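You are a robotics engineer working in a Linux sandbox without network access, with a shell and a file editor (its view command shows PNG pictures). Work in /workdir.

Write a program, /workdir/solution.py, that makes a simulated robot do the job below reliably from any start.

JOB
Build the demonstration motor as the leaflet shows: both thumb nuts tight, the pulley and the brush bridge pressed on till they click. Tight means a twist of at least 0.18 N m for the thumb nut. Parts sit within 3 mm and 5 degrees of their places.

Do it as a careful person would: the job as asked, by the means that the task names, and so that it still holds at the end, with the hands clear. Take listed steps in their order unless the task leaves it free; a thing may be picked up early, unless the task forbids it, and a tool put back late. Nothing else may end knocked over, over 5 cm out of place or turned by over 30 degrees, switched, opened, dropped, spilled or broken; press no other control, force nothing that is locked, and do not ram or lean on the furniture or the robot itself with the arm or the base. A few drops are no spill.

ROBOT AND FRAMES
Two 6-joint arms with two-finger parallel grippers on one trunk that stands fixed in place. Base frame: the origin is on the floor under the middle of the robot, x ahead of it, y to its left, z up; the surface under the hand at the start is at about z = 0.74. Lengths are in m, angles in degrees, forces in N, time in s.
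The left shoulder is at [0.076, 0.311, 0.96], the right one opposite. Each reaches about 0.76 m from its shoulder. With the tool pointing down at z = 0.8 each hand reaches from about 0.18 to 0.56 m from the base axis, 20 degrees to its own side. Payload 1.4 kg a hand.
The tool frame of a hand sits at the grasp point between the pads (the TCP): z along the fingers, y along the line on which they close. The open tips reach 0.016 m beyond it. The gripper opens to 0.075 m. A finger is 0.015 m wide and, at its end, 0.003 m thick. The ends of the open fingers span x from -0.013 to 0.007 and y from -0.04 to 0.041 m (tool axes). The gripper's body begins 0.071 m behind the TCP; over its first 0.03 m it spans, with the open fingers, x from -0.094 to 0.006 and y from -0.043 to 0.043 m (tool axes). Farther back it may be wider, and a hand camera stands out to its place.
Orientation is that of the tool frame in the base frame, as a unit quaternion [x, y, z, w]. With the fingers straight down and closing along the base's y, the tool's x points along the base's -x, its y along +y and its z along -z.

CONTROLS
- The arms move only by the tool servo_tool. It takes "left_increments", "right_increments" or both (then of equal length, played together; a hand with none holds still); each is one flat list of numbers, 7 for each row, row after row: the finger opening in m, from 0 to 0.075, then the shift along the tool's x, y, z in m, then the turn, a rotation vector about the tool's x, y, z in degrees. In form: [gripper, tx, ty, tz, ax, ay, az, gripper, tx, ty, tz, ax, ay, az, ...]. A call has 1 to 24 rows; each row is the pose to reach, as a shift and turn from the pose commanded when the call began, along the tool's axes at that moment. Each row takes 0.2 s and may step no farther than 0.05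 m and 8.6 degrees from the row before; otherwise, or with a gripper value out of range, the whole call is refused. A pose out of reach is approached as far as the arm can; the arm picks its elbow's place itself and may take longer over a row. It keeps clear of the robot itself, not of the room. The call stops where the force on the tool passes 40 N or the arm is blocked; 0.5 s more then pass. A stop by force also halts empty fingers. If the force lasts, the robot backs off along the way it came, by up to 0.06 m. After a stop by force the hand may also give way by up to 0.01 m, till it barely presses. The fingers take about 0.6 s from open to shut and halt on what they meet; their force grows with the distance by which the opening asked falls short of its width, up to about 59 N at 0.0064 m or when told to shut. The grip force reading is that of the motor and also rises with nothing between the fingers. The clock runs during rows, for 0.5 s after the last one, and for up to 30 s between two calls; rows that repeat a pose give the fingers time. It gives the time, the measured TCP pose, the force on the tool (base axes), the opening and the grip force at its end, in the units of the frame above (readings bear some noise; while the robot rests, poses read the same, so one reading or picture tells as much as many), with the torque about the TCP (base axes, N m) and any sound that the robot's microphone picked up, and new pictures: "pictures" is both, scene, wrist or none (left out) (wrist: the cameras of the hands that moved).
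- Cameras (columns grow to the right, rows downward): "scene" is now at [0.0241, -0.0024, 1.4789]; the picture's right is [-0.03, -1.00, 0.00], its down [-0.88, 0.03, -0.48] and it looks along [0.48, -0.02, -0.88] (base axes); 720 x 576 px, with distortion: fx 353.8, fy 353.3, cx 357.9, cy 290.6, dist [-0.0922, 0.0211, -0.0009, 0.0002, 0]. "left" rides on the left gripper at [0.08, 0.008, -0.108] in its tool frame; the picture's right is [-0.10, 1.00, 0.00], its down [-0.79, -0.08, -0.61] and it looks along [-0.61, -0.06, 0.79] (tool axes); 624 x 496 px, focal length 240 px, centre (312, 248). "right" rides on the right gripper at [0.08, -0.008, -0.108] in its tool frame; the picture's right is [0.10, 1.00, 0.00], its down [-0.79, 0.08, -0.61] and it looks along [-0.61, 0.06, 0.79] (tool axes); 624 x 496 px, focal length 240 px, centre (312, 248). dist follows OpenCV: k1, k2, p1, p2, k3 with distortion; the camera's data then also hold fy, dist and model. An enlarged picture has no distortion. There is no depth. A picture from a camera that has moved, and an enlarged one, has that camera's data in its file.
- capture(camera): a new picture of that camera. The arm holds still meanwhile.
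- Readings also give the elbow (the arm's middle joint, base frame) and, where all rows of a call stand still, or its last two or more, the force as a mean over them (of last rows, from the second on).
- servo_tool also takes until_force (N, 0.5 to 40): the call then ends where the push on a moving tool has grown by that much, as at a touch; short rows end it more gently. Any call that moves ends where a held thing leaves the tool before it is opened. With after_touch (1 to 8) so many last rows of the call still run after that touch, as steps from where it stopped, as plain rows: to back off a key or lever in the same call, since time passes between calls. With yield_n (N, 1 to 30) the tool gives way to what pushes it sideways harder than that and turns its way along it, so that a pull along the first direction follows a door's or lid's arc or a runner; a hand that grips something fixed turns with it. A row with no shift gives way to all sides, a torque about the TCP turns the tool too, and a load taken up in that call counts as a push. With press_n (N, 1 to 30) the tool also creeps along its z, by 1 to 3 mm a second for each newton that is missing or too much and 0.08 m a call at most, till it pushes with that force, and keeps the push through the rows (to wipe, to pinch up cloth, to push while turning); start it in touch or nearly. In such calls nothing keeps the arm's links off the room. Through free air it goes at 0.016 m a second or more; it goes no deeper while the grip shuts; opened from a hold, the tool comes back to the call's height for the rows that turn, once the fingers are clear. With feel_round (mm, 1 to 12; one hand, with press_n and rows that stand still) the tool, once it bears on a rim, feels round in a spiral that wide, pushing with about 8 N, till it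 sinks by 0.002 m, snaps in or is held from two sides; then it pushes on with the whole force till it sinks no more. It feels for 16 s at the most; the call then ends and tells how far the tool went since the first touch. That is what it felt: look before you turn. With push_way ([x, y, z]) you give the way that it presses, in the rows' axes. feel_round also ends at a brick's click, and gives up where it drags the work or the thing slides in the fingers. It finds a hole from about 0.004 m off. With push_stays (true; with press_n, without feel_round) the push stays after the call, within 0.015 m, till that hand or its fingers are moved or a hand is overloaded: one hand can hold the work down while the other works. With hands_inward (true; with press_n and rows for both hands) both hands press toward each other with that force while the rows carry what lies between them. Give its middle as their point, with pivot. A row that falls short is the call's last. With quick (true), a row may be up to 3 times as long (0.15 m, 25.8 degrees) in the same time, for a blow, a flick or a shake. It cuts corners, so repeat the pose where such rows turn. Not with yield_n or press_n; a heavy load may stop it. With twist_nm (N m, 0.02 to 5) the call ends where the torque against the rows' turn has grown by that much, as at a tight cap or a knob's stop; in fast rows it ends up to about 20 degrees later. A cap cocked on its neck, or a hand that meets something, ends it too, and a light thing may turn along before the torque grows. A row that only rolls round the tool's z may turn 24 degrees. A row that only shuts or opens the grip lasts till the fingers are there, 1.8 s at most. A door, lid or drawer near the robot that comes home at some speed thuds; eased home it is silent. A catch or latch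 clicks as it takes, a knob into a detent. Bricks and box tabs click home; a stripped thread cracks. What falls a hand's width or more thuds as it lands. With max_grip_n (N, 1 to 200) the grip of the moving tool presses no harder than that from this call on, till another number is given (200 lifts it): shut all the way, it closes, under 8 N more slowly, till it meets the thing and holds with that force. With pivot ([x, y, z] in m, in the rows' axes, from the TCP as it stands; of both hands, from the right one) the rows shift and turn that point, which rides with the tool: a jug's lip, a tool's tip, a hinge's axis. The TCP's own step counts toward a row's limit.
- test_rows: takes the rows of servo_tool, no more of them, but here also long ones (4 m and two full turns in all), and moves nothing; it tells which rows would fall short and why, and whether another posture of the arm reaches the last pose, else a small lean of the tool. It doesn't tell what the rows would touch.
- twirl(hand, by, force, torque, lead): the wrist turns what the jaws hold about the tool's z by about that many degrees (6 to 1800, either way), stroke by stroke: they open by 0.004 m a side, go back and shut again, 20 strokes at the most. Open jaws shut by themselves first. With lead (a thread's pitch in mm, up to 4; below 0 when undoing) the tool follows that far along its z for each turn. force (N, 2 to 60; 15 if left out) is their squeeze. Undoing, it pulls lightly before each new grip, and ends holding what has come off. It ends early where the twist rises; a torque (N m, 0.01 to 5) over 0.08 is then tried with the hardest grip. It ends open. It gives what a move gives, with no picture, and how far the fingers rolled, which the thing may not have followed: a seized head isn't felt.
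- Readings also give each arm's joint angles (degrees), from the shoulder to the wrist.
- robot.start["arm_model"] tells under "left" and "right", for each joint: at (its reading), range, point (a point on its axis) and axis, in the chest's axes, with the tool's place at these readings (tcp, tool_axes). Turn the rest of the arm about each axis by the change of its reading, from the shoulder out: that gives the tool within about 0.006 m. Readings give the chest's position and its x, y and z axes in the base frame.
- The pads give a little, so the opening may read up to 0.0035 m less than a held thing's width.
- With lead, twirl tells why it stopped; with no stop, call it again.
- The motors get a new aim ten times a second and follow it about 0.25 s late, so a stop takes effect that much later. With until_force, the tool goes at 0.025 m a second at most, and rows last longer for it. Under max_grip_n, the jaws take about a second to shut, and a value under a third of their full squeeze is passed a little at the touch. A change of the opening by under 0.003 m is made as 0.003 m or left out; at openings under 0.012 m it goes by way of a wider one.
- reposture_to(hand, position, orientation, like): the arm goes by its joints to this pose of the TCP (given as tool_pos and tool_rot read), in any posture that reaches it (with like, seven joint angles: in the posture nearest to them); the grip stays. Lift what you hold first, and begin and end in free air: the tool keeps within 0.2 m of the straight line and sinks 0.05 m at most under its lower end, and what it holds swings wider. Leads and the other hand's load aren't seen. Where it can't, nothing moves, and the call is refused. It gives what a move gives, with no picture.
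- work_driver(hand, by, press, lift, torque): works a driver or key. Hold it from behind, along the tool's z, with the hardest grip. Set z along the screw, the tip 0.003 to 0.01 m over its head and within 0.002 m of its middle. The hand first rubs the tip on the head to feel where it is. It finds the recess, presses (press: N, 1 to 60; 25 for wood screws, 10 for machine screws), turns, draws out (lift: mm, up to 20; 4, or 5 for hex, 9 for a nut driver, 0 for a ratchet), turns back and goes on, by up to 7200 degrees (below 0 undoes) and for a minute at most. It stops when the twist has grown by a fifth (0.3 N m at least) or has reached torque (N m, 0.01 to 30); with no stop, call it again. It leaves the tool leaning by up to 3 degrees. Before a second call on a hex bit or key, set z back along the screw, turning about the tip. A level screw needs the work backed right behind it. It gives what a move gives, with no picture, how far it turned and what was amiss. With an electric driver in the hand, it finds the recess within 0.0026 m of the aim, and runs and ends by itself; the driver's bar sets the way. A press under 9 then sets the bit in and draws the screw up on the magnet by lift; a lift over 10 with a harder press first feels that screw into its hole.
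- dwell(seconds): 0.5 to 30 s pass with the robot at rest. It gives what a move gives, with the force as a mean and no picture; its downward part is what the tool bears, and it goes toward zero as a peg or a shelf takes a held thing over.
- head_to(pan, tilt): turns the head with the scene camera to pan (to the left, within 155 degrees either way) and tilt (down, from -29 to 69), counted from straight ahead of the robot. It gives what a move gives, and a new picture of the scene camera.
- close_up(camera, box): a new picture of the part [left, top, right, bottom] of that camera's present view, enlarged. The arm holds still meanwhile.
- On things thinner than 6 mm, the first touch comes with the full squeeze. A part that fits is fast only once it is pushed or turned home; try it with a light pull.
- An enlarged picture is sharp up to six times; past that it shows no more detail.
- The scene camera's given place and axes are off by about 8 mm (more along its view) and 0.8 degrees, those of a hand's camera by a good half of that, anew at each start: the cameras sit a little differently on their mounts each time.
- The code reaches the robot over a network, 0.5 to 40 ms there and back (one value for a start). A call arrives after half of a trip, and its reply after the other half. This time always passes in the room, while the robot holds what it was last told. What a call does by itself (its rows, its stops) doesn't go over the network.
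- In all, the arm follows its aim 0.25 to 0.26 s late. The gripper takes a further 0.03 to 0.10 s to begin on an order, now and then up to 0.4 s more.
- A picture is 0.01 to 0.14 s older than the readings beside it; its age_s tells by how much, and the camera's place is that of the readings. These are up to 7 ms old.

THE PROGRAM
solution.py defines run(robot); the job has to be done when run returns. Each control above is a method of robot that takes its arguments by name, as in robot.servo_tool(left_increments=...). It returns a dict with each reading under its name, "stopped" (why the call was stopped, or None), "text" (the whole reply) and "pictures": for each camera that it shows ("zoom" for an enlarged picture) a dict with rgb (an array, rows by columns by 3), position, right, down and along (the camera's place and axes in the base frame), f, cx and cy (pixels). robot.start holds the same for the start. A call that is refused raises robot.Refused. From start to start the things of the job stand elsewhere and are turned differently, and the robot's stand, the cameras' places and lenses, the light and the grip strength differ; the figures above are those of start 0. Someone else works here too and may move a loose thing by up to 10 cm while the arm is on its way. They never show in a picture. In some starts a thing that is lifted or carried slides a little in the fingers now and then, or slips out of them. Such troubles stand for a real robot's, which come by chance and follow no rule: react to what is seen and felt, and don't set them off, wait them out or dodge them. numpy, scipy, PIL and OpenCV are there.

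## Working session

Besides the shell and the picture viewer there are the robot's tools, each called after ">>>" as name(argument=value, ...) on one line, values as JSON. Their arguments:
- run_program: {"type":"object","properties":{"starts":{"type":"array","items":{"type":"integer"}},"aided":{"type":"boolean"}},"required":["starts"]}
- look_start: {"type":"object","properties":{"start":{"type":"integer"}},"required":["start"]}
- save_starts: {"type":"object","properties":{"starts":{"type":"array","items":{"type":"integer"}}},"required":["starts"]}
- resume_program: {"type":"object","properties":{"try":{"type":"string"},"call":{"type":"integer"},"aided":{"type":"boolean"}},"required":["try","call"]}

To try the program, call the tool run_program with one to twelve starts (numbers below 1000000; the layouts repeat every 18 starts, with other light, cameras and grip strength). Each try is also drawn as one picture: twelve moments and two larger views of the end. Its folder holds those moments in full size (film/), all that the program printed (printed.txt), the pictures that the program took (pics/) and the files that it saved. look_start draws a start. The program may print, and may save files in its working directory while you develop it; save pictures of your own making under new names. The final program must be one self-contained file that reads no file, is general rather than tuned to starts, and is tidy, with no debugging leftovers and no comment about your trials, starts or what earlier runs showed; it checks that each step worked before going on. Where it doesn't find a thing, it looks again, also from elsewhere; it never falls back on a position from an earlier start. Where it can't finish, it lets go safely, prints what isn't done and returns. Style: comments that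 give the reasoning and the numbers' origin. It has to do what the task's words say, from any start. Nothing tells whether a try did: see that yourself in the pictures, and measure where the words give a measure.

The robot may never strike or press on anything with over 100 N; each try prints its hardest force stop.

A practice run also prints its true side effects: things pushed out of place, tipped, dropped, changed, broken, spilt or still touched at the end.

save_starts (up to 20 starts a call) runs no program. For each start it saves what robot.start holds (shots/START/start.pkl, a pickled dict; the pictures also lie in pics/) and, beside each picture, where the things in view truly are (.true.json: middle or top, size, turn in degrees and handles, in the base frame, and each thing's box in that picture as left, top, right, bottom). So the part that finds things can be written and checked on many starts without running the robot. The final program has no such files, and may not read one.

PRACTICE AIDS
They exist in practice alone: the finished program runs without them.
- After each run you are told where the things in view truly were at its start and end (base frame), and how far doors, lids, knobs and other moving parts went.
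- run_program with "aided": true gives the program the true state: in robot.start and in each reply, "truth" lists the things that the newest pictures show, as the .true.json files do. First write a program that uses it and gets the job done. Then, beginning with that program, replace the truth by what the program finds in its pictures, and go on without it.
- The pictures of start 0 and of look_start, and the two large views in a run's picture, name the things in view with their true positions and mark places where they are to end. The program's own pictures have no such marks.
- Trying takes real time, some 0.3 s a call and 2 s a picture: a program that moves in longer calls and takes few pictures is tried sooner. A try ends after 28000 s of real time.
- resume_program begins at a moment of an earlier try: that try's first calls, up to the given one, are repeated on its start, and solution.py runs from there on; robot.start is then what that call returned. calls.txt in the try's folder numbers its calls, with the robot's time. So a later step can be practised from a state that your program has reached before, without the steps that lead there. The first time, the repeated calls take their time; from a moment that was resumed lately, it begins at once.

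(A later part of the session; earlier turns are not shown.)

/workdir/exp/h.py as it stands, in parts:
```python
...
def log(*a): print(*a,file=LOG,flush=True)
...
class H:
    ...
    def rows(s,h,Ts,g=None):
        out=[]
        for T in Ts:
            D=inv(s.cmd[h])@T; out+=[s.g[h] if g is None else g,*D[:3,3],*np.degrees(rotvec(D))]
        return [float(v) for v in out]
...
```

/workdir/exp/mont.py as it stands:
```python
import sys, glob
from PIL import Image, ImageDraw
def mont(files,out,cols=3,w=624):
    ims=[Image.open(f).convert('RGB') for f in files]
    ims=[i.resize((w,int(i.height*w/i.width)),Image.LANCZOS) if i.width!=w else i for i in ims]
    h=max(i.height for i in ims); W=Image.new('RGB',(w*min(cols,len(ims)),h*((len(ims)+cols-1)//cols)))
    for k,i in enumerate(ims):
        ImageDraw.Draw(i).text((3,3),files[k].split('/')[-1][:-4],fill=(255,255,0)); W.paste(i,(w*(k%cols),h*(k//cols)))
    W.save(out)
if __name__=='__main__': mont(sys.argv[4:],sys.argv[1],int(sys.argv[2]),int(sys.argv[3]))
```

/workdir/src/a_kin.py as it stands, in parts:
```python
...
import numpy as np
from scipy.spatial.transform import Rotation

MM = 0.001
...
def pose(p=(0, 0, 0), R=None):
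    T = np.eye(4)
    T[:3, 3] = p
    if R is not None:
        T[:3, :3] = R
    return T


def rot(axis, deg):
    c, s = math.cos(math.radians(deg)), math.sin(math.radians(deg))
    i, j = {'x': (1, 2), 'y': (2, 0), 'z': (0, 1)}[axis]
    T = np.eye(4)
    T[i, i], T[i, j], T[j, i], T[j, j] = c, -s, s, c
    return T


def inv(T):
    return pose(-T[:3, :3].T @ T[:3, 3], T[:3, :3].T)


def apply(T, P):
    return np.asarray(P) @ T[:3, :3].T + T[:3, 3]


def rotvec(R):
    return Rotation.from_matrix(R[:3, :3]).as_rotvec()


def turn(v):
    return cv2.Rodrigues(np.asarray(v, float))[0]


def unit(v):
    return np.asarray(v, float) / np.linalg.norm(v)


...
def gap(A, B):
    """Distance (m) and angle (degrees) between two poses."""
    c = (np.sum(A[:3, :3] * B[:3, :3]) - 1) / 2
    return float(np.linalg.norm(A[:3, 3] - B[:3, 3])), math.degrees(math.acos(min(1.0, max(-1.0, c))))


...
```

View /tmp/a.png

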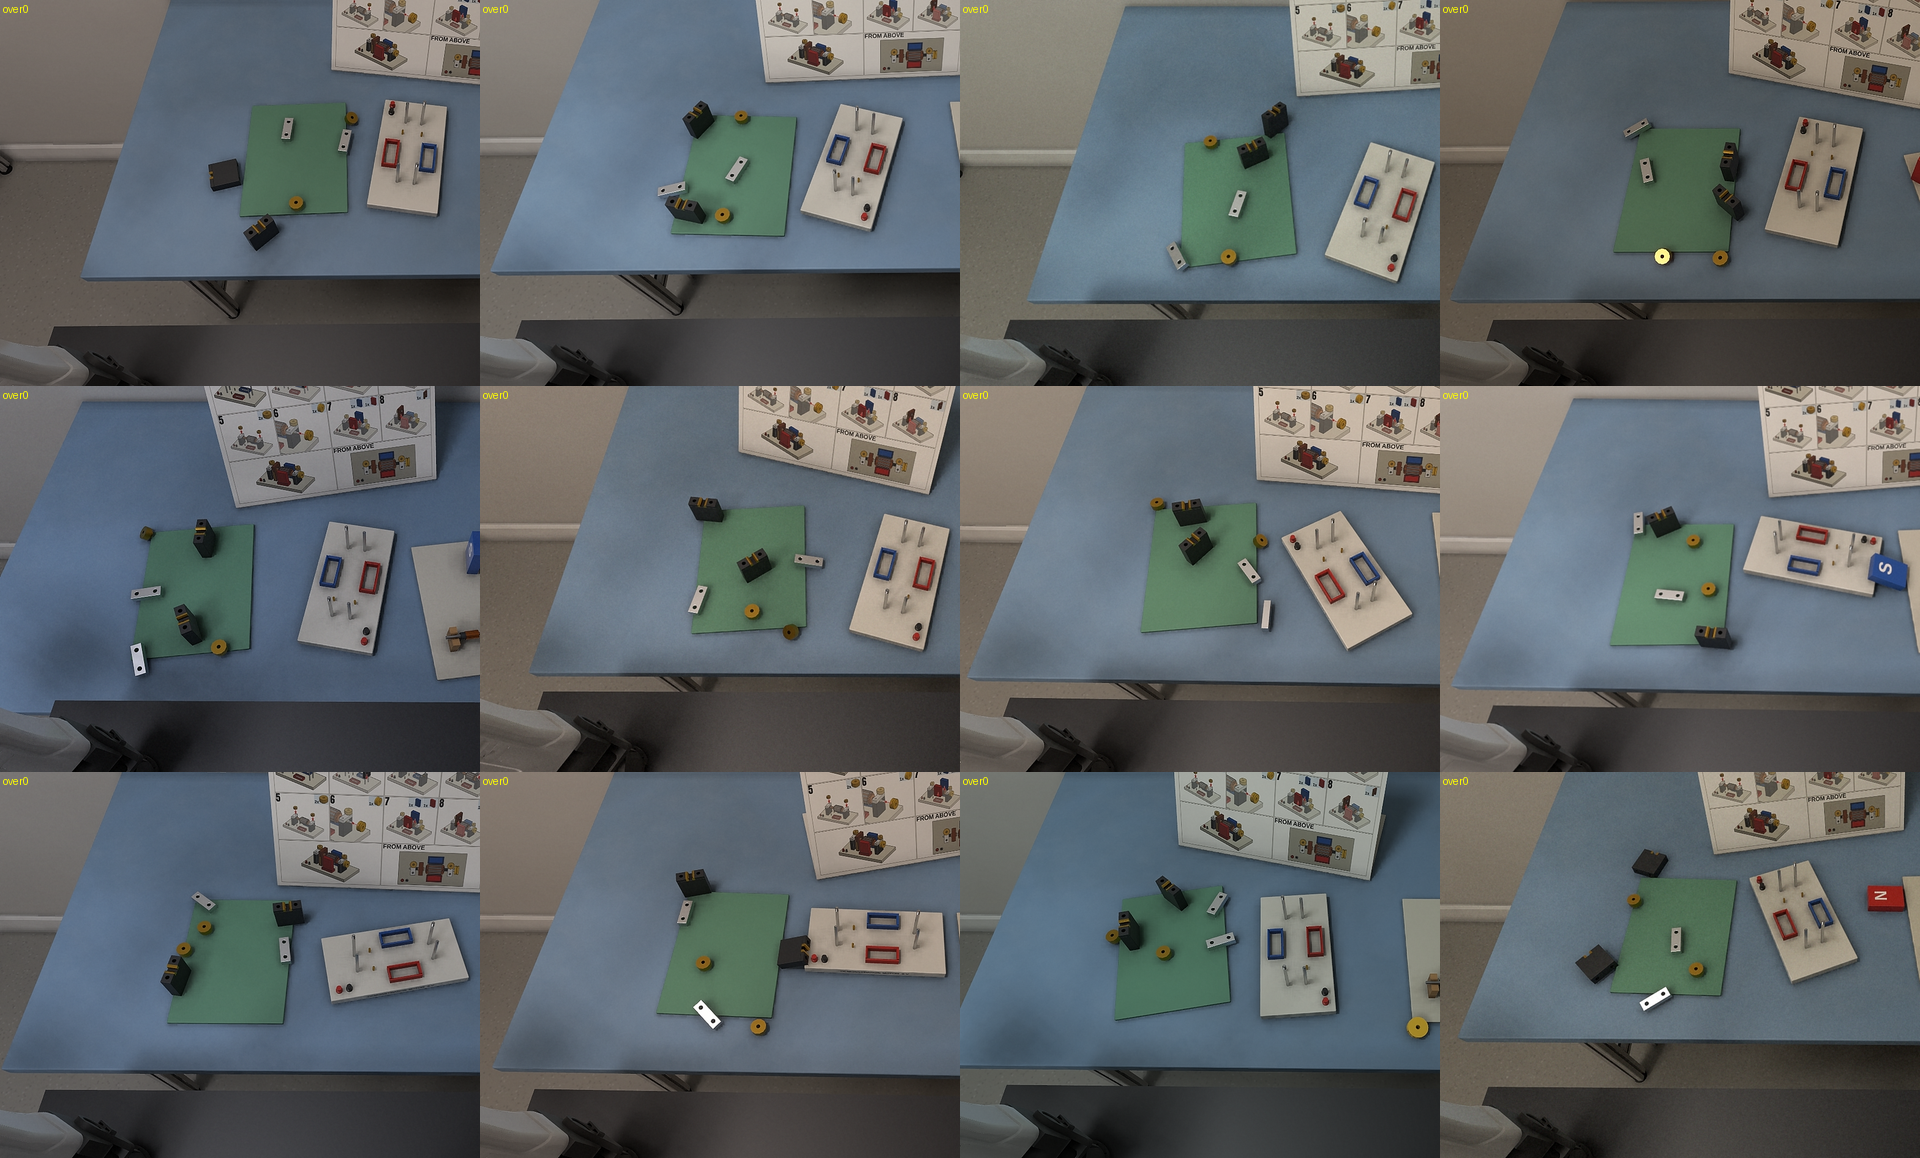

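View /tmp/b.png

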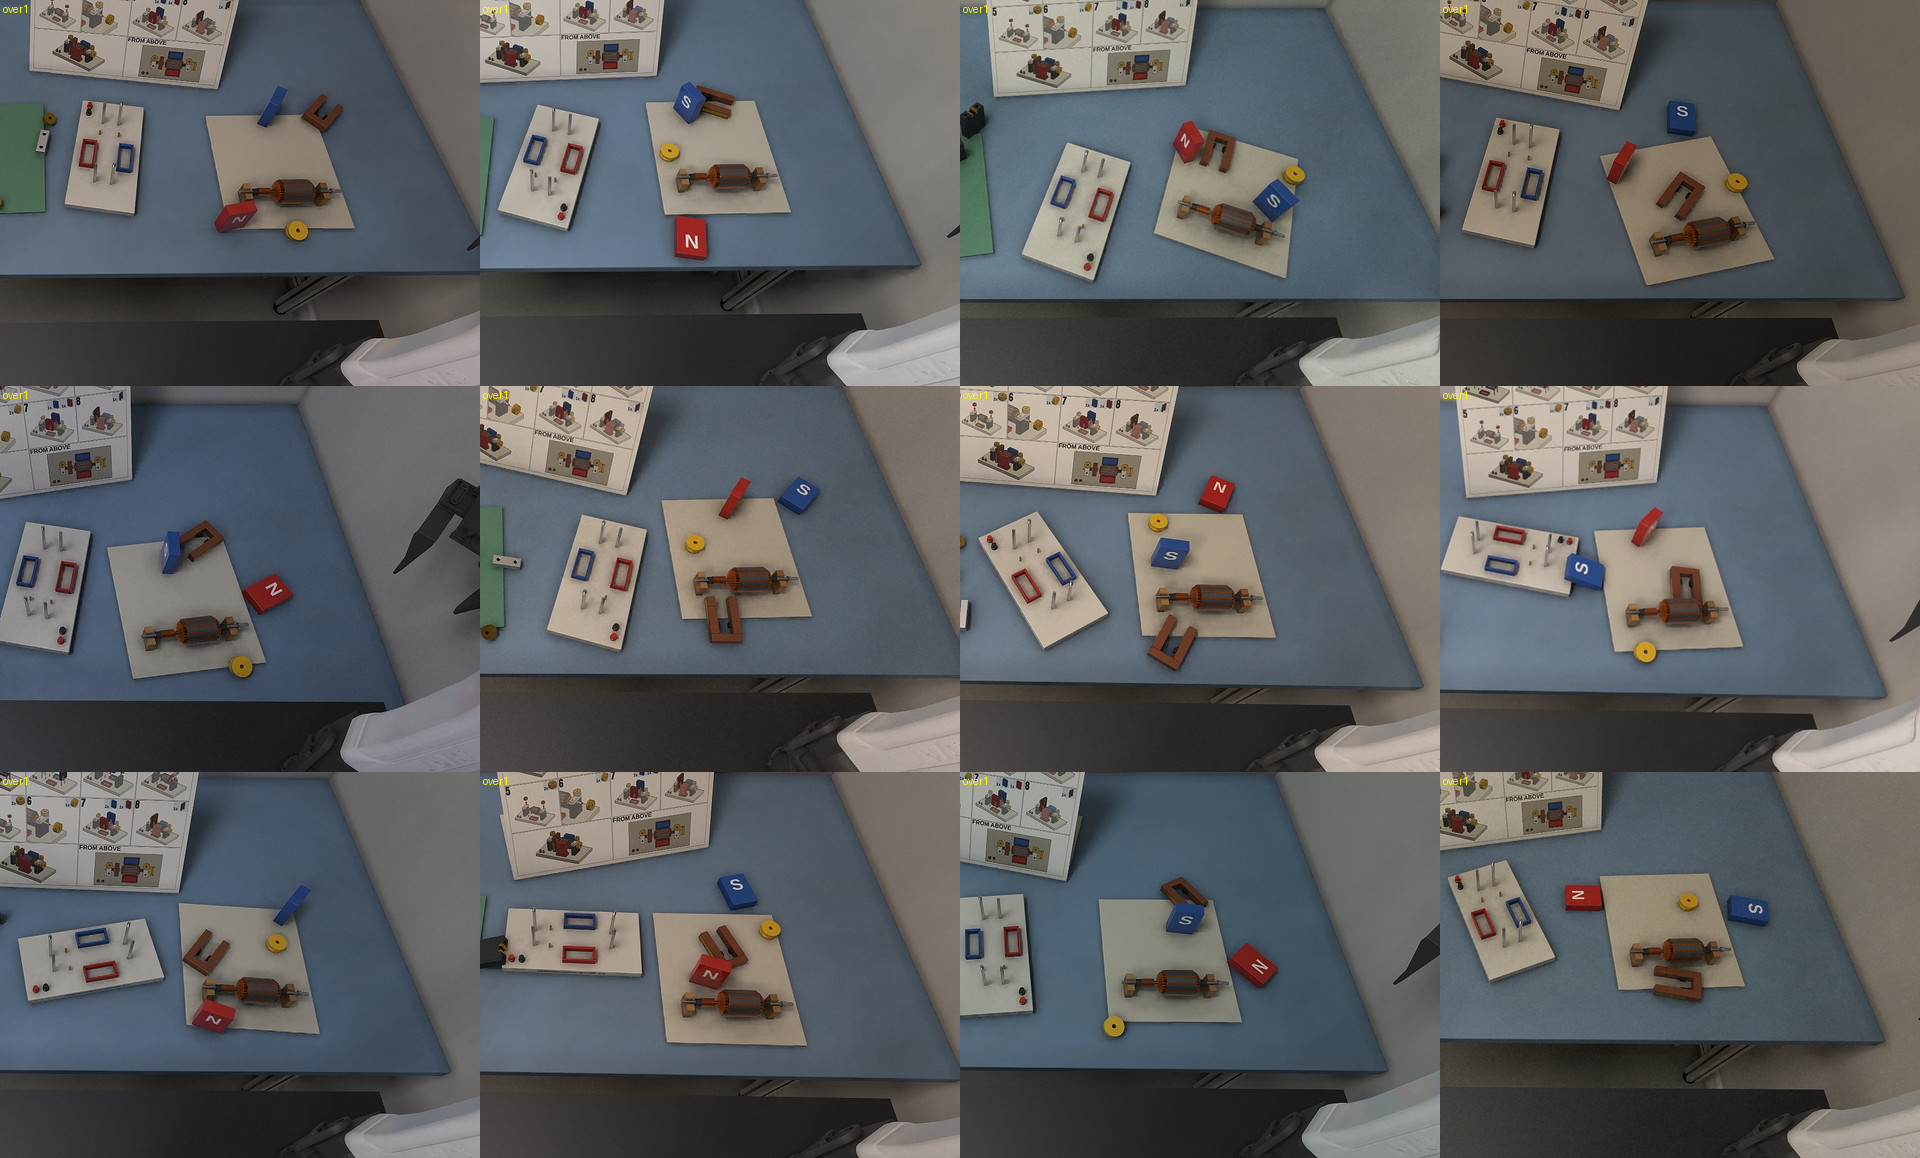

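```bash
cd /workdir
cat > src/b_model.py <<'EOF'


# ---------------------------------------------------------------- shapes

class Shape:
    """A thing as points along its edges (to fit it to pictures) and convex solids (to tell
    what hides or touches what). Sizes are given in mm and kept in m."""

    def __init__(self, step=2.0):
        self.step, self.rows, self.solids = step, [], []

    def edge(self, a, b, n1, n2, sharp=True, bevel=0.0, step=None):
        """A straight edge between two faces. One that isn't sharp shows only as an outline."""
        a, b = np.array(a, float), np.array(b, float)
        length = np.linalg.norm(b - a)
        n = max(1, int(length / (step or self.step) + 0.5))
        for t in (np.arange(n) + 0.5) / n:
            self.rows.append(np.r_[(a + t * (b - a)) * MM, (b - a) / length, n1, n2, sharp, bevel * MM])

    def solid(self, corners):
        V = np.array(corners, float) * MM
        planes = np.unique(ConvexHull(V).equations.round(7), axis=0)
        self.solids.append((planes, V))

    def block(self, x0, x1, y0, y1, z0, z1):
        self.solid([(x, y, z) for x in (x0, x1) for y in (y0, y1) for z in (z0, z1)])

    def prism(self, outline, lo, hi, axis=2, bevel=0.0, ends=(0, 1), step=None):
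        """Edges of a counter-clockwise outline drawn out along an axis."""
        def at(p, h):
            return np.roll([p[0], p[1], h], axis - 2)
        pts = np.array(outline, float)
        sides = [at(unit((q[1] - p[1], p[0] - q[0])), 0) for p, q in zip(pts, np.roll(pts, -1, 0))]
        for i, (p, q) in enumerate(zip(pts, np.roll(pts, -1, 0))):
            for k in ends:
                self.edge(at(p, (lo, hi)[k]), at(q, (lo, hi)[k]), sides[i], at((0, 0), 2 * k - 1), True, bevel, step)
            sharp = sides[i] @ sides[i - 1] < 0.8
            self.edge(at(p, lo), at(p, hi), sides[i], sides[i - 1], sharp, bevel * sharp, step)

    def box(self, x0, x1, y0, y1, z0, z1, **how):
        self.prism([(x0, y0), (x1, y0), (x1, y1), (x0, y1)], z0, z1, **how)
        self.block(x0, x1, y0, y1, z0, z1)

    def cylinder(self, r, lo, hi, centre=(0, 0), axis=2, n=20, ends=(0, 1), step=None):
        self.prism(circle(r, n) + centre, lo, hi, axis, ends=ends, step=step)
        self.solid([np.roll([*p, h], axis - 2) for p in circle(r, min(n, 10)) + centre for h in (lo, hi)])

    def ring(self, r, h, facing, centre=(0, 0), axis=2):
        """The rim of a hole in a flat face."""
        pts = [np.roll([*p, h], axis - 2) for p in circle(r, 12) * 1.035 + centre]
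        normal = np.roll([0, 0, facing], axis - 2)
        for p, q in zip(pts, pts[1:] + pts[:1]):
            self.edge(p, q, normal, normal, step=99)

    def done(self):
        A = np.array(self.rows).reshape(-1, 14)
        self.P, self.D, self.N1, self.N2 = A[:, 0:3], A[:, 3:6], A[:, 6:9], A[:, 9:12]
        self.sharp, self.bevel = A[:, 12] > 0, A[:, 13]
        self.corners = np.vstack([V for _, V in self.solids])
        del self.rows
        return self


def circle(r, n):
    a = np.arange(n) * 2 * np.pi / n
    return r * np.c_[np.cos(a), np.sin(a)]


def hidden(eye, P, things, margin=0.0004):
    """Which points lie behind a solid of the (shape, pose) pairs, seen from the eye."""
    out = np.zeros(len(P), bool)
    for shape, T in things:
        back = inv(T)
        o, Q = apply(back, eye), apply(back, P)
        for planes, _ in shape.solids:
            start = (planes[:, :3] @ o + planes[:, 3] + margin)[:, None]
            rate = planes[:, :3] @ (Q - o).T
            rate[np.abs(rate) < 1e-12] = 1e-12
            t = -start / rate
            out |= np.where(rate < 0, t, 0).max(0) < np.where(rate > 0, t, 1).min(0)
    return out
EOF
cat > src/d_vision.py <<'EOF'


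# ---------------------------------------------------------------- fitting shapes to pictures

class View:
    """An undistorted picture with its camera's pose."""

    def __init__(self, picture, T=None):
        self.rgb = np.asarray(picture['rgb'])
        self.f, self.c = picture['f'], np.array([picture['cx'], picture['cy']]) - 0.5
        if T is None:
            u, _, vt = np.linalg.svd(np.array([picture['right'], picture['down'], picture['along']]).T)
            T = pose(picture['position'], u @ vt)
        self.T, self.eye = T, T[:3, 3]
        self.size = np.array(self.rgb.shape[1::-1])
        self.blurred = {}

    def project(self, P):
        X = (np.asarray(P) - self.eye) @ self.T[:3, :3]
        return self.c + self.f * X[..., :2] / np.maximum(X[..., 2:], 1e-4)

    def ray(self, uv):
        uv = np.asarray(uv, float)
        return np.concatenate([(uv - self.c) / self.f, np.ones_like(uv[..., :1])], -1) @ self.T[:3, :3].T

    def on_level(self, uv, z):
        d = self.ray(uv)
        return self.eye + d * (z - self.eye[2]) / d[..., 2:]

    def inside(self, uv, border=4):
        return np.all((uv > border) & (uv < self.size - 1 - border), axis=-1)

    def tone(self, sigma):
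        """Smoothed logarithm of the picture: steps in it don't depend on the light's strength."""
        sigma = round(sigma * 2) / 2
        if sigma not in self.blurred:
            self.blurred[sigma] = cv2.GaussianBlur(np.log(self.rgb.astype(np.float32) + 24), (0, 0), sigma)
        return self.blurred[sigma]


def outline(shape, T, eye):
    """Points and directions (base frame) of the edges that face the eye, and their indices."""
    to_eye = apply(inv(T), eye) - shape.P
    to_eye /= np.linalg.norm(to_eye, axis=1, keepdims=True)
    a, b = (shape.N1 * to_eye).sum(1), (shape.N2 * to_eye).sum(1)
    keep = np.flatnonzero(np.where(shape.sharp, np.maximum(a, b) > 0.06, a * b < 0))
    P, D, both = shape.P[keep], shape.D[keep], shape.N1[keep] + shape.N2[keep]
    # A rounded edge shows where the sight line grazes it, or else at the middle of its arc.
    graze = np.cross(D, to_eye[keep])
    graze *= np.sign((graze * both).sum(1, keepdims=True))
    out = np.where((a * b < 0)[keep, None], graze, both)
    P = P + shape.bevel[keep, None] * (out / (np.linalg.norm(out, axis=1, keepdims=True) + 1e-9) - both)
    return apply(T, P), D @ T[:3, :3].T, keep


def normals(view, P, D):
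    uv = view.project(P)
    t = view.project(P + 1e-4 * D) - uv
    t /= np.linalg.norm(t, axis=-1, keepdims=True) + 1e-12
    return uv, np.stack([-t[..., 1], t[..., 0]], -1)


def steps_across(view, uv, n, reach):
    """Up to three steps in tone along each normal: their offsets (px) and how sure each is."""
    pitch = max(1.0, reach / 12)
    s = np.arange(-int(reach / pitch) - 2, int(reach / pitch) + 3) * pitch
    t = np.c_[n[:, 1], -n[:, 0]]
    image, profile = view.tone(max(1.0, 0.7 * pitch)), 0
    for k in (-3, -1, 1, 3):
        grid = (uv[:, None] + s[:, None] * n[:, None] + k * math.sqrt(pitch) * t[:, None]).astype(np.float32)
        profile = profile + cv2.remap(image, grid, None, cv2.INTER_LINEAR, borderMode=cv2.BORDER_REPLICATE) / 4
    g = np.linalg.norm(profile[:, 2:] - profile[:, :-2], axis=2) / 2
    left, mid, right = g[:, :-2], g[:, 1:-1], g[:, 2:]
    peak = np.where((mid > left) & (mid >= right), mid, 0)
    where = s[2:-2] + pitch * 0.5 * (left - right) / np.minimum(left - 2 * mid + right, -1e-9) * (peak > 0)
    best = np.argsort(-peak, axis=1)[:, :3]
    peak = np.take_along_axis(peak, best, 1)
    return np.take_along_axis(where, best, 1), peak ** 3 / (peak ** 3 + 0.028 ** 3)


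class Fit:
    """A fitted pose; support is the share of the edge points in sight that found a step."""

    def __init__(self, T, support=0.0, count=0, info=None):
        self.T, self.support, self.count, self.info = T, support, count, info


def fit(shape, T, views, others=(), reach=0.004, prior=None, stop=0.7):
    """Moves the pose till the shape's edges lie on steps in the pictures, from a wide search
    (reach, m) down to a narrow one. others: (shape, pose) pairs that may hide it.
    prior: (pose, 6 standard deviations: m along, then degrees about the base's axes)."""
    middle = shape.corners.mean(0)
    T0, spread = prior or (T, (0.02, 0.02, 0.02, 20, 20, 20))
    stiff = 1 / (np.array(spread) * np.r_[1, 1, 1, [np.pi / 180] * 3]) ** 2
    scale = [v.f / max(np.linalg.norm(apply(T, middle) - v.eye), 0.05) for v in views]
    width, last = reach, False
    while not last:
        last = width * max(scale) <= 4.5 * stop
        seen = []
        for view, px in zip(views, scale):
            P, D, _ = outline(shape, T, view.eye)
            uv, n = normals(view, P, D)
            ok = view.inside(uv)
            ok[ok] = ~hidden(view.eye, P[ok], [(shape, T), *others])
            if ok.sum() > 3:
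                r = max(width * px, 3.0)
                seen.append((view, apply(inv(T), P[ok]), uv[ok], n[ok], *steps_across(view, uv[ok], n[ok], r), r))
        if not seen:
            return Fit(T)
        for shrink in (0.5, 0.4, 0.3, 0.25):
            c = apply(T, middle)
            H = np.diag(stiff)
            g = stiff * np.r_[apply(T0, middle) - c, rotvec(T0[:3, :3] @ T[:3, :3].T)]
            found = count = 0
            for view, local, uv, n, offset, sure, r in seen:
                P = apply(T, local)
                X = (P - view.eye) @ view.T[:3, :3]
                miss = offset - ((view.project(P) - uv) * n).sum(1, keepdims=True)
                sigma = max(r * shrink, stop)
                w = sure * np.exp(-0.5 * (miss / sigma) ** 2)
                w /= w.sum(1, keepdims=True) + 0.15
                d = (np.c_[n, -(n * X[:, :2]).sum(1) / X[:, 2]] * (view.f / X[:, 2:])) @ view.T[:3, :3].T
                J = np.c_[d, np.cross(P - c, d)]
                # Neighbouring points err together, so each counts as a fraction of a measurement.
                H += 0.2 / sigma ** 2 * (J.T * w.sum(1)) @ J
                g += 0.2 / sigma ** 2 * J.T @ (w * miss).sum(1)
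                found += (sure * np.exp(-0.5 * (miss / (2 * stop)) ** 2)).max(1).sum()
                count += len(P)
            x = np.linalg.solve(H, g)
            T = pose(c + x[:3], turn(x[3:])) @ pose(-c) @ T
        width *= 0.55
    return Fit(T, found / count, count, H)
EOF
sed -i 's/^from scipy.spatial.transform import Rotation/from scipy.spatial import ConvexHull\nfrom scipy.spatial.transform import Rotation/' src/a_kin.py
cat > exp/dev.py <<'EOF'
import glob, pickle, time, sys, os
for _f in sorted(glob.glob('/workdir/src/*.py')): exec(compile(open(_f).read(),_f,'exec'))
np.set_printoptions(precision=4,suppress=True,linewidth=170)
def load(tag):
    d=pickle.load(open(tag+'.pkl','rb')); d['rgb']=cv2.imread(tag+'.png')[:,:,::-1].copy(); v=View(d); v.r=d.get('r'); v.tag=tag; return v
def draw(v,things,others=(),z=1,img=None,col=(0,255,0)):
    im=cv2.resize(v.rgb[:,:,::-1],None,fx=z,fy=z,interpolation=cv2.INTER_CUBIC) if img is None else img
    im=np.ascontiguousarray(im)
    for sh,T in things:
        P,D,_=outline(sh,T,v.eye); ok=~hidden(v.eye,P,[*things,*others])
        for u in v.project(P[ok]):
            if np.abs(u).max()<5000: cv2.circle(im,tuple(int(x) for x in ((u+0.5)*z-0.5)*16),12,col,-1,cv2.LINE_AA,4)
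    return im
def sheet(ims,out,cols=3,w=None):
    if w: ims=[cv2.resize(i,(w,int(i.shape[0]*w/i.shape[1])),interpolation=cv2.INTER_AREA) for i in ims]
    h=max(i.shape[0] for i in ims); w=max(i.shape[1] for i in ims); cols=min(cols,len(ims))
    W=np.zeros((h*((len(ims)+cols-1)//cols),w*cols,3),np.uint8)
    for k,i in enumerate(ims): W[h*(k//cols):h*(k//cols)+i.shape[0],w*(k%cols):w*(k%cols)+i.shape[1]]=i
    cv2.imwrite(out,W)
def pnp(v,P,uv):
    K=np.array([[v.f,0,v.c[0]],[0,v.f,v.c[1]],[0,0,1]])
    ok,r,t=cv2.solvePnP(np.array(P,float)*MM,np.array(uv,float),K,None,flags=cv2.SOLVEPNP_SQPNP)
    r,t=cv2.solvePnPRefineLM(np.array(P,float)*MM,np.array(uv,float),K,None,r,t)
    return v.T@pose(t.ravel(),turn(r.ravel()))
def tri(obs):
    A=np.zeros((3,3)); b=np.zeros(3)
    for v,T,uv in obs:
        o=apply(inv(T),v.eye); d=unit(T[:3,:3].T@v.ray(uv)); M=np.eye(3)-np.outer(d,d); A+=M; b+=M@o
    return np.linalg.solve(A,b)/MM
def onplane(v,T,uv,axis,val):
    o=apply(inv(T),v.eye); d=T[:3,:3].T@v.ray(uv); return (o+d*(val*MM-o[axis])/d[axis])/MM
EOF
cat > exp/g1.py <<'EOF'
exec(open('/workdir/exp/dev.py').read())
R='/workdir/runs/004_start0/'
v=load(R+'base1z')
T=pnp(v,[(125,-65,0),(-125,-65,0),(-125,65,0),(125,65,0)],[(98,93),(564,135),(485,331),(145,304)])
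s=load('/workdir/runs/004_start0/sbase0'); 
print(T)
v0=load(R+'base0z0'); v1=load(R+'base0z1'); a=load(R+'base1z0'); b=load(R+'base1z1')
for nm,vv,uv in (('rod foot',a,(369,120)),('stud foot',a,(338,234)),('pin foot',a,(259,102)),('pin foot',a,(233,242)),('rod foot',b,(346,117)),('stud foot',b,(355,235)),('black',v,(490,163)),('red',v,(521,166))):
    print(nm,onplane(vv,T,uv,2,0))
def height(vv,foot,uv):
    return onplane(vv,T,uv,0,foot[0]),onplane(vv,T,uv,1,foot[1])
print(height(a,(-70,-15),(433,232)),height(a,(-70,15),(398,385)),height(a,(-41,-17),(266,121)))
for uv in ((253,138),(364,147),(357,205),(254,197),(256,270),(347,277),(343,311),(257,305)): print(onplane(v,T,uv,2,10))
EOF
python3 exp/g1.py; cd runs; python3 ../exp/mont.py /tmp/a.png 3 640 004_start0/sbase0.png 005_start{4,6,9,12}/t11.png 005_start2/t10.png
```

```text
[[ 0.9001 -0.4352  0.0225  0.4085]
 [ 0.4337  0.8997  0.0498 -0.0442]
 [-0.0419 -0.035   0.9985  0.7517]
 [ 0.      0.      0.      1.    ]]
rod foot [-70.2445 -16.9477   0.    ]
stud foot [-70.0437  14.8427   0.    ]
pin foot [-41.2298 -19.1021   0.    ]
pin foot [-41.4286  19.8134   0.    ]
rod foot [ 70.3703 -17.19     0.    ]
stud foot [70.88   15.4737  0.    ]
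black [-90.3206 -48.003    0.    ]
red [-108.1331  -47.8669    0.    ]
(array([-70.    , -17.3728,  66.1611]), array([-72.0995, -15.    ,  60.8069])) (array([-70.    ,  14.6435,  74.8696]), array([-70.2275,  15.    ,  74.3164])) (array([-41.    , -19.8389,  15.8477]), array([-42.5647, -17.    ,   7.4675]))
[ 41.9725 -52.0347  10.    ]
[-17.4964 -52.4207  10.    ]
[-17.8856 -21.9058  10.    ]
[ 42.2271 -21.4541  10.    ]
[42.1135 24.8898 10.    ]
[-17.6228  24.5749  10.    ]
[-17.9751  50.7609  10.    ]
[42.0196 51.4745 10.    ]
```

View /tmp/a.png

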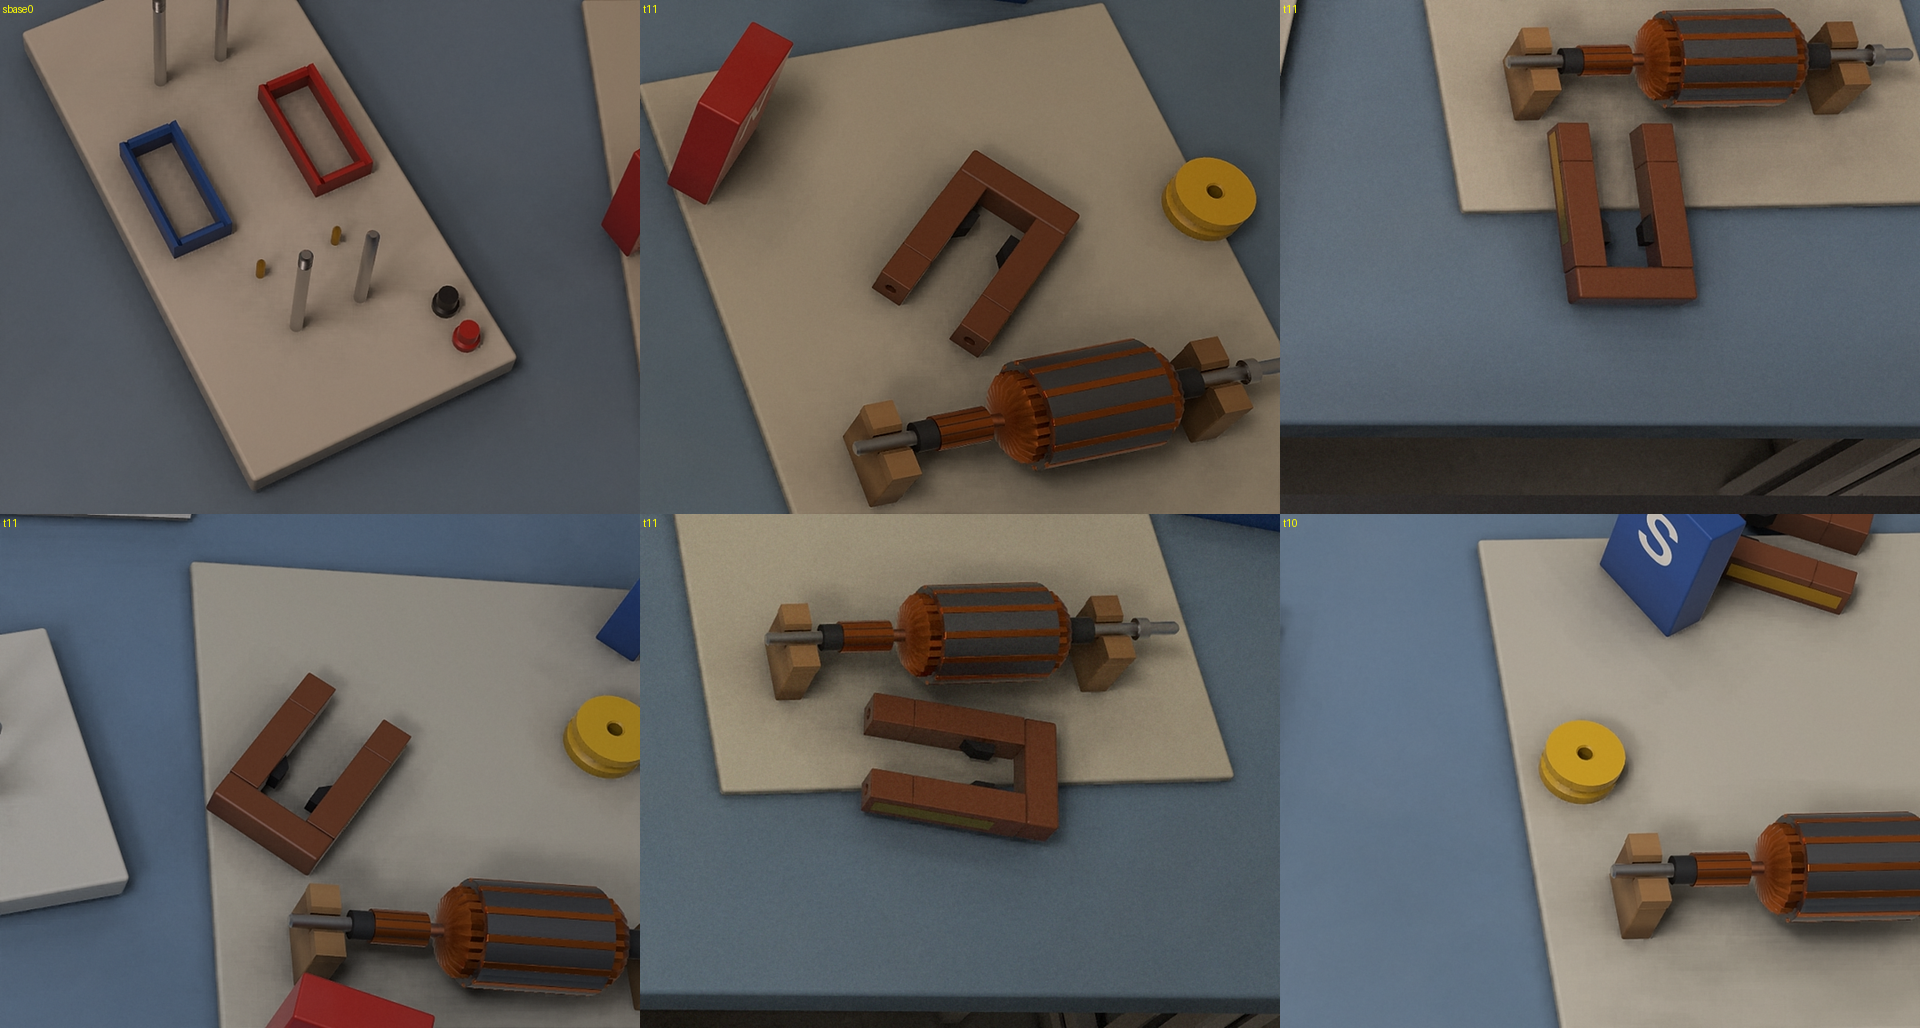

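```bash
cd /workdir; cat >> exp/dev.py <<'EOF'
def calib(builder,params,free,obs,iters=6,reach=0.002,verbose=True):
    """obs: list of [views,T,others]"""
    params=dict(params)
    for it in range(iters):
        sh=builder(**params); alts=[builder(**{**params,k:params[k]+0.01}) for k in free]
        Hs=np.eye(len(free))*0.5; gs=np.zeros(len(free)); sup=[]
        rr=reach*(0.6**min(it,3))
        for o in obs:
            views,T,others=o[:3]
            F=fit(sh,T,views,others,reach=max(rr,0.001),prior=o[3] if len(o)>3 else None); T=o[1]=F.T; sup.append(F.support)
            n6=6+len(free); H=np.zeros((n6,n6)); g=np.zeros(n6); H[:6,:6]=np.diag([1e3]*3+[10]*3)
            if len(o)>3: H[:6,:6]=np.diag(1/(np.array(o[3][1])*np.r_[1,1,1,[np.pi/180]*3])**2)
            for v in views:
                P,D,keep=outline(sh,T,v.eye); uv,n=normals(v,P,D); ok=v.inside(uv); ok[ok]=~hidden(v.eye,P[ok],[(sh,T),*others])
                if ok.sum()<5: continue
                r=max(3,rr*v.f/np.linalg.norm(T[:3,3]-v.eye))
                P,uv,n,keep=P[ok],uv[ok],n[ok],keep[ok]; off,sure=steps_across(v,uv,n,r); sg=max(0.7,r*0.3)
                w=sure*np.exp(-0.5*(off/sg)**2); w/=w.sum(1,keepdims=True)+0.15
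                X=(P-v.eye)@v.T[:3,:3]; d=(np.c_[n,-(n*X[:,:2]).sum(1)/X[:,2]]*(v.f/X[:,2:]))@v.T[:3,:3].T
                cols=[]
                for a in alts:
                    if len(a.P)!=len(sh.P): cols.append(np.zeros(len(P))); continue
                    P2,_,k2=outline(a,T,v.eye); full=np.full((len(a.P),3),np.nan); full[k2]=P2
                    cols.append(np.nan_to_num(((full[keep]-P)*d).sum(1)/0.01))
                J=np.c_[d,np.cross(P-T[:3,3],d),np.array(cols).T]
                H+=(J.T*w.sum(1))@J/sg**2; g+=J.T@(w*off).sum(1)/sg**2
            K=np.linalg.solve(H[:6,:6],H[:6,6:]); Hs+=H[6:,6:]-H[6:,:6]@K; gs+=g[6:]-K.T@g[:6]
        x=np.linalg.solve(Hs,gs)
        for k,dx in zip(free,x): params[k]+=float(np.clip(1.3*dx,-1,1))
        if verbose and (it==iters-1): print(it,'sup %.2f'%np.mean(sup),' '.join(f'{k}={params[k]:.2f}' for k in free))
    return params
def truthpose(t):
    return pose(t['centre'])@rot('z',t['yaw'])
EOF
cat > exp/g2.py <<'EOF'
exec(open('/workdir/exp/dev.py').read())
def base(th=16,bev=1,rx0=-70,rx1=70,ry=16,rr=3,rh=64,sh=75,ch=1.5,cr=2,px=-41,py=19,pr=2,ph=13,fx=12,fy=37.5,fl=30,fw=14.5,fh=10,il=26,iw=11,tx0=-108,tx1=-90,ty=-48,tr=5,tH=12,lo=7,tr2=6.2,tH2=4):
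    s=Shape(3)
    s.box(-125,125,-65,65,-th,0,bevel=bev,step=6)
    for x in (rx0,rx1):
        for y,h in ((-ry,rh),(ry,sh)):
            s.cylinder(rr,3,h-ch,(x,y),ends=()); s.ring(cr,h,1,(x,y))
    for y in (-py,py): s.cylinder(pr,1,ph-2,(px,y),ends=()); s.ring(1.2,ph,1,(px,y))
    for y in (-fy,fy):
        s.prism([(fx-fl,y-fw),(fx+fl,y-fw),(fx+fl,y+fw),(fx-fl,y+fw)],0,fh)
        s.prism([(fx-il,y-iw),(fx-il,y+iw),(fx+il,y+iw),(fx+il,y-iw)],0,lo,ends=(0,))
        s.block(fx-fl,fx+fl,y-fw,y-iw,0,lo);s.block(fx-fl,fx+fl,y+iw,y+fw,0,lo);s.block(fx-fl,fx-il,y-fw,y+fw,0,lo);s.block(fx+il,fx+fl,y-fw,y+fw,0,lo)
        s.block(fx-fl,fx+fl,y-fw,y-fw+1,0,fh);s.block(fx-fl,fx+fl,y+fw-1,y+fw,0,fh);s.block(fx-fl,fx-fl+1,y-fw,y+fw,0,fh);s.block(fx+fl-1,fx+fl,y-fw,y+fw,0,fh)
    for x in (tx0,tx1): s.cylinder(tr,tH2,tH,(x,ty),ends=(1,),n=12); s.cylinder(tr2,0,tH2,(x,ty),n=12)
    return s.done()
import inspect
defaults=lambda f:{k:float(p.default) for k,p in inspect.signature(f).parameters.items()}
if __name__=='__main__':
    R='/workdir/runs/004_start0/'; sh=base(); obs=[]
    T0=pose((0.413,-0.038,0.756))@rot('z',25)
    for tags in (['base0z','base0z0','base0z1'],['base1z','base1z0','base1z1'],['base3z','base3z0','base3z1'],['sbase0','sbase1']):
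        vs=[load(R+t) for t in tags]; t=time.time(); F=fit(sh,T0,vs[:1],reach=0.02); F=fit(sh,F.T,vs,reach=0.004); print(tags[0],F.support,F.count,gap(F.T,T0),time.time()-t); obs.append([vs,F.T,[]])
    for s in (2,3,4,7,9,11):
        v=load(f'/workdir/runs/005_start{s}/t0'); B=v.r['truth'][0]; T0=pose((*B['centre'][:2],0.756))@rot('z',B['yaw'])
        F=fit(sh,T0,[v],reach=0.02); print(s,F.support,F.count,gap(F.T,T0))
        if F.support>0.4: obs.append([[v],F.T,[]])
    p=defaults(base); p=calib(base,p,list(p),obs,iters=10,reach=0.003); sh=base(**p)
    sheet([draw(obs[i][0][j],[(sh,obs[i][1])],z=1.5) for i,j in ((0,1),(0,2),(1,1),(2,1))],'/tmp/a.png',2)
EOF
time python3 exp/g2.py
```

```text
base0z 0.7197711534801629 1264 (0.00648041352878441, 2.579689956495003) 0.1329338550567627
base1z 0.7778351324217051 1355 (0.008219859548600576, 2.811571229910373) 0.15300226211547852
base3z 0.694431611834696 1351 (0.011234901336046849, 2.248843842915887) 0.1572422981262207
sbase0 0.690269191581037 1186 (0.015541207495944332, 0.6901824651963812) 0.16579723358154297
2 0.7080541891325288 761 (0.009549832472038857, 0.9290184430503494)
3 0.7633440305675071 688 (0.01297035838793983, 0.20319318765955915)
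4 0.7663736173651307 703 (0.008356910601133794, 0.7058281527973941)
7 0.7571767036523112 775 (0.010113755184863536, 1.1283494238784784)
9 0.7790336311225529 754 (0.004047557457405093, 0.9409155551638583)
11 0.7606085290452255 681 (0.0077689546047427435, 1.1688014879826023)
9 sup 0.91 th=16.20 bev=1.86 rx0=-70.12 rx1=70.13 ry=16.02 rr=2.87 rh=63.78 sh=72.83 ch=1.50 cr=1.73 px=-40.96 py=19.06 pr=1.82 ph=12.64 fx=12.03 fy=36.07 fl=29.47 fw=14.46 fh=11.82 il=25.51 iw=10.45 tx0=-108.22 tx1=-90.16 ty=-48.10 tr=4.52 tH=11.87 lo=7.00 tr2=6.10 tH2=3.69
real	0m30.956s
user	0m30.793s
sys	0m0.291s
```

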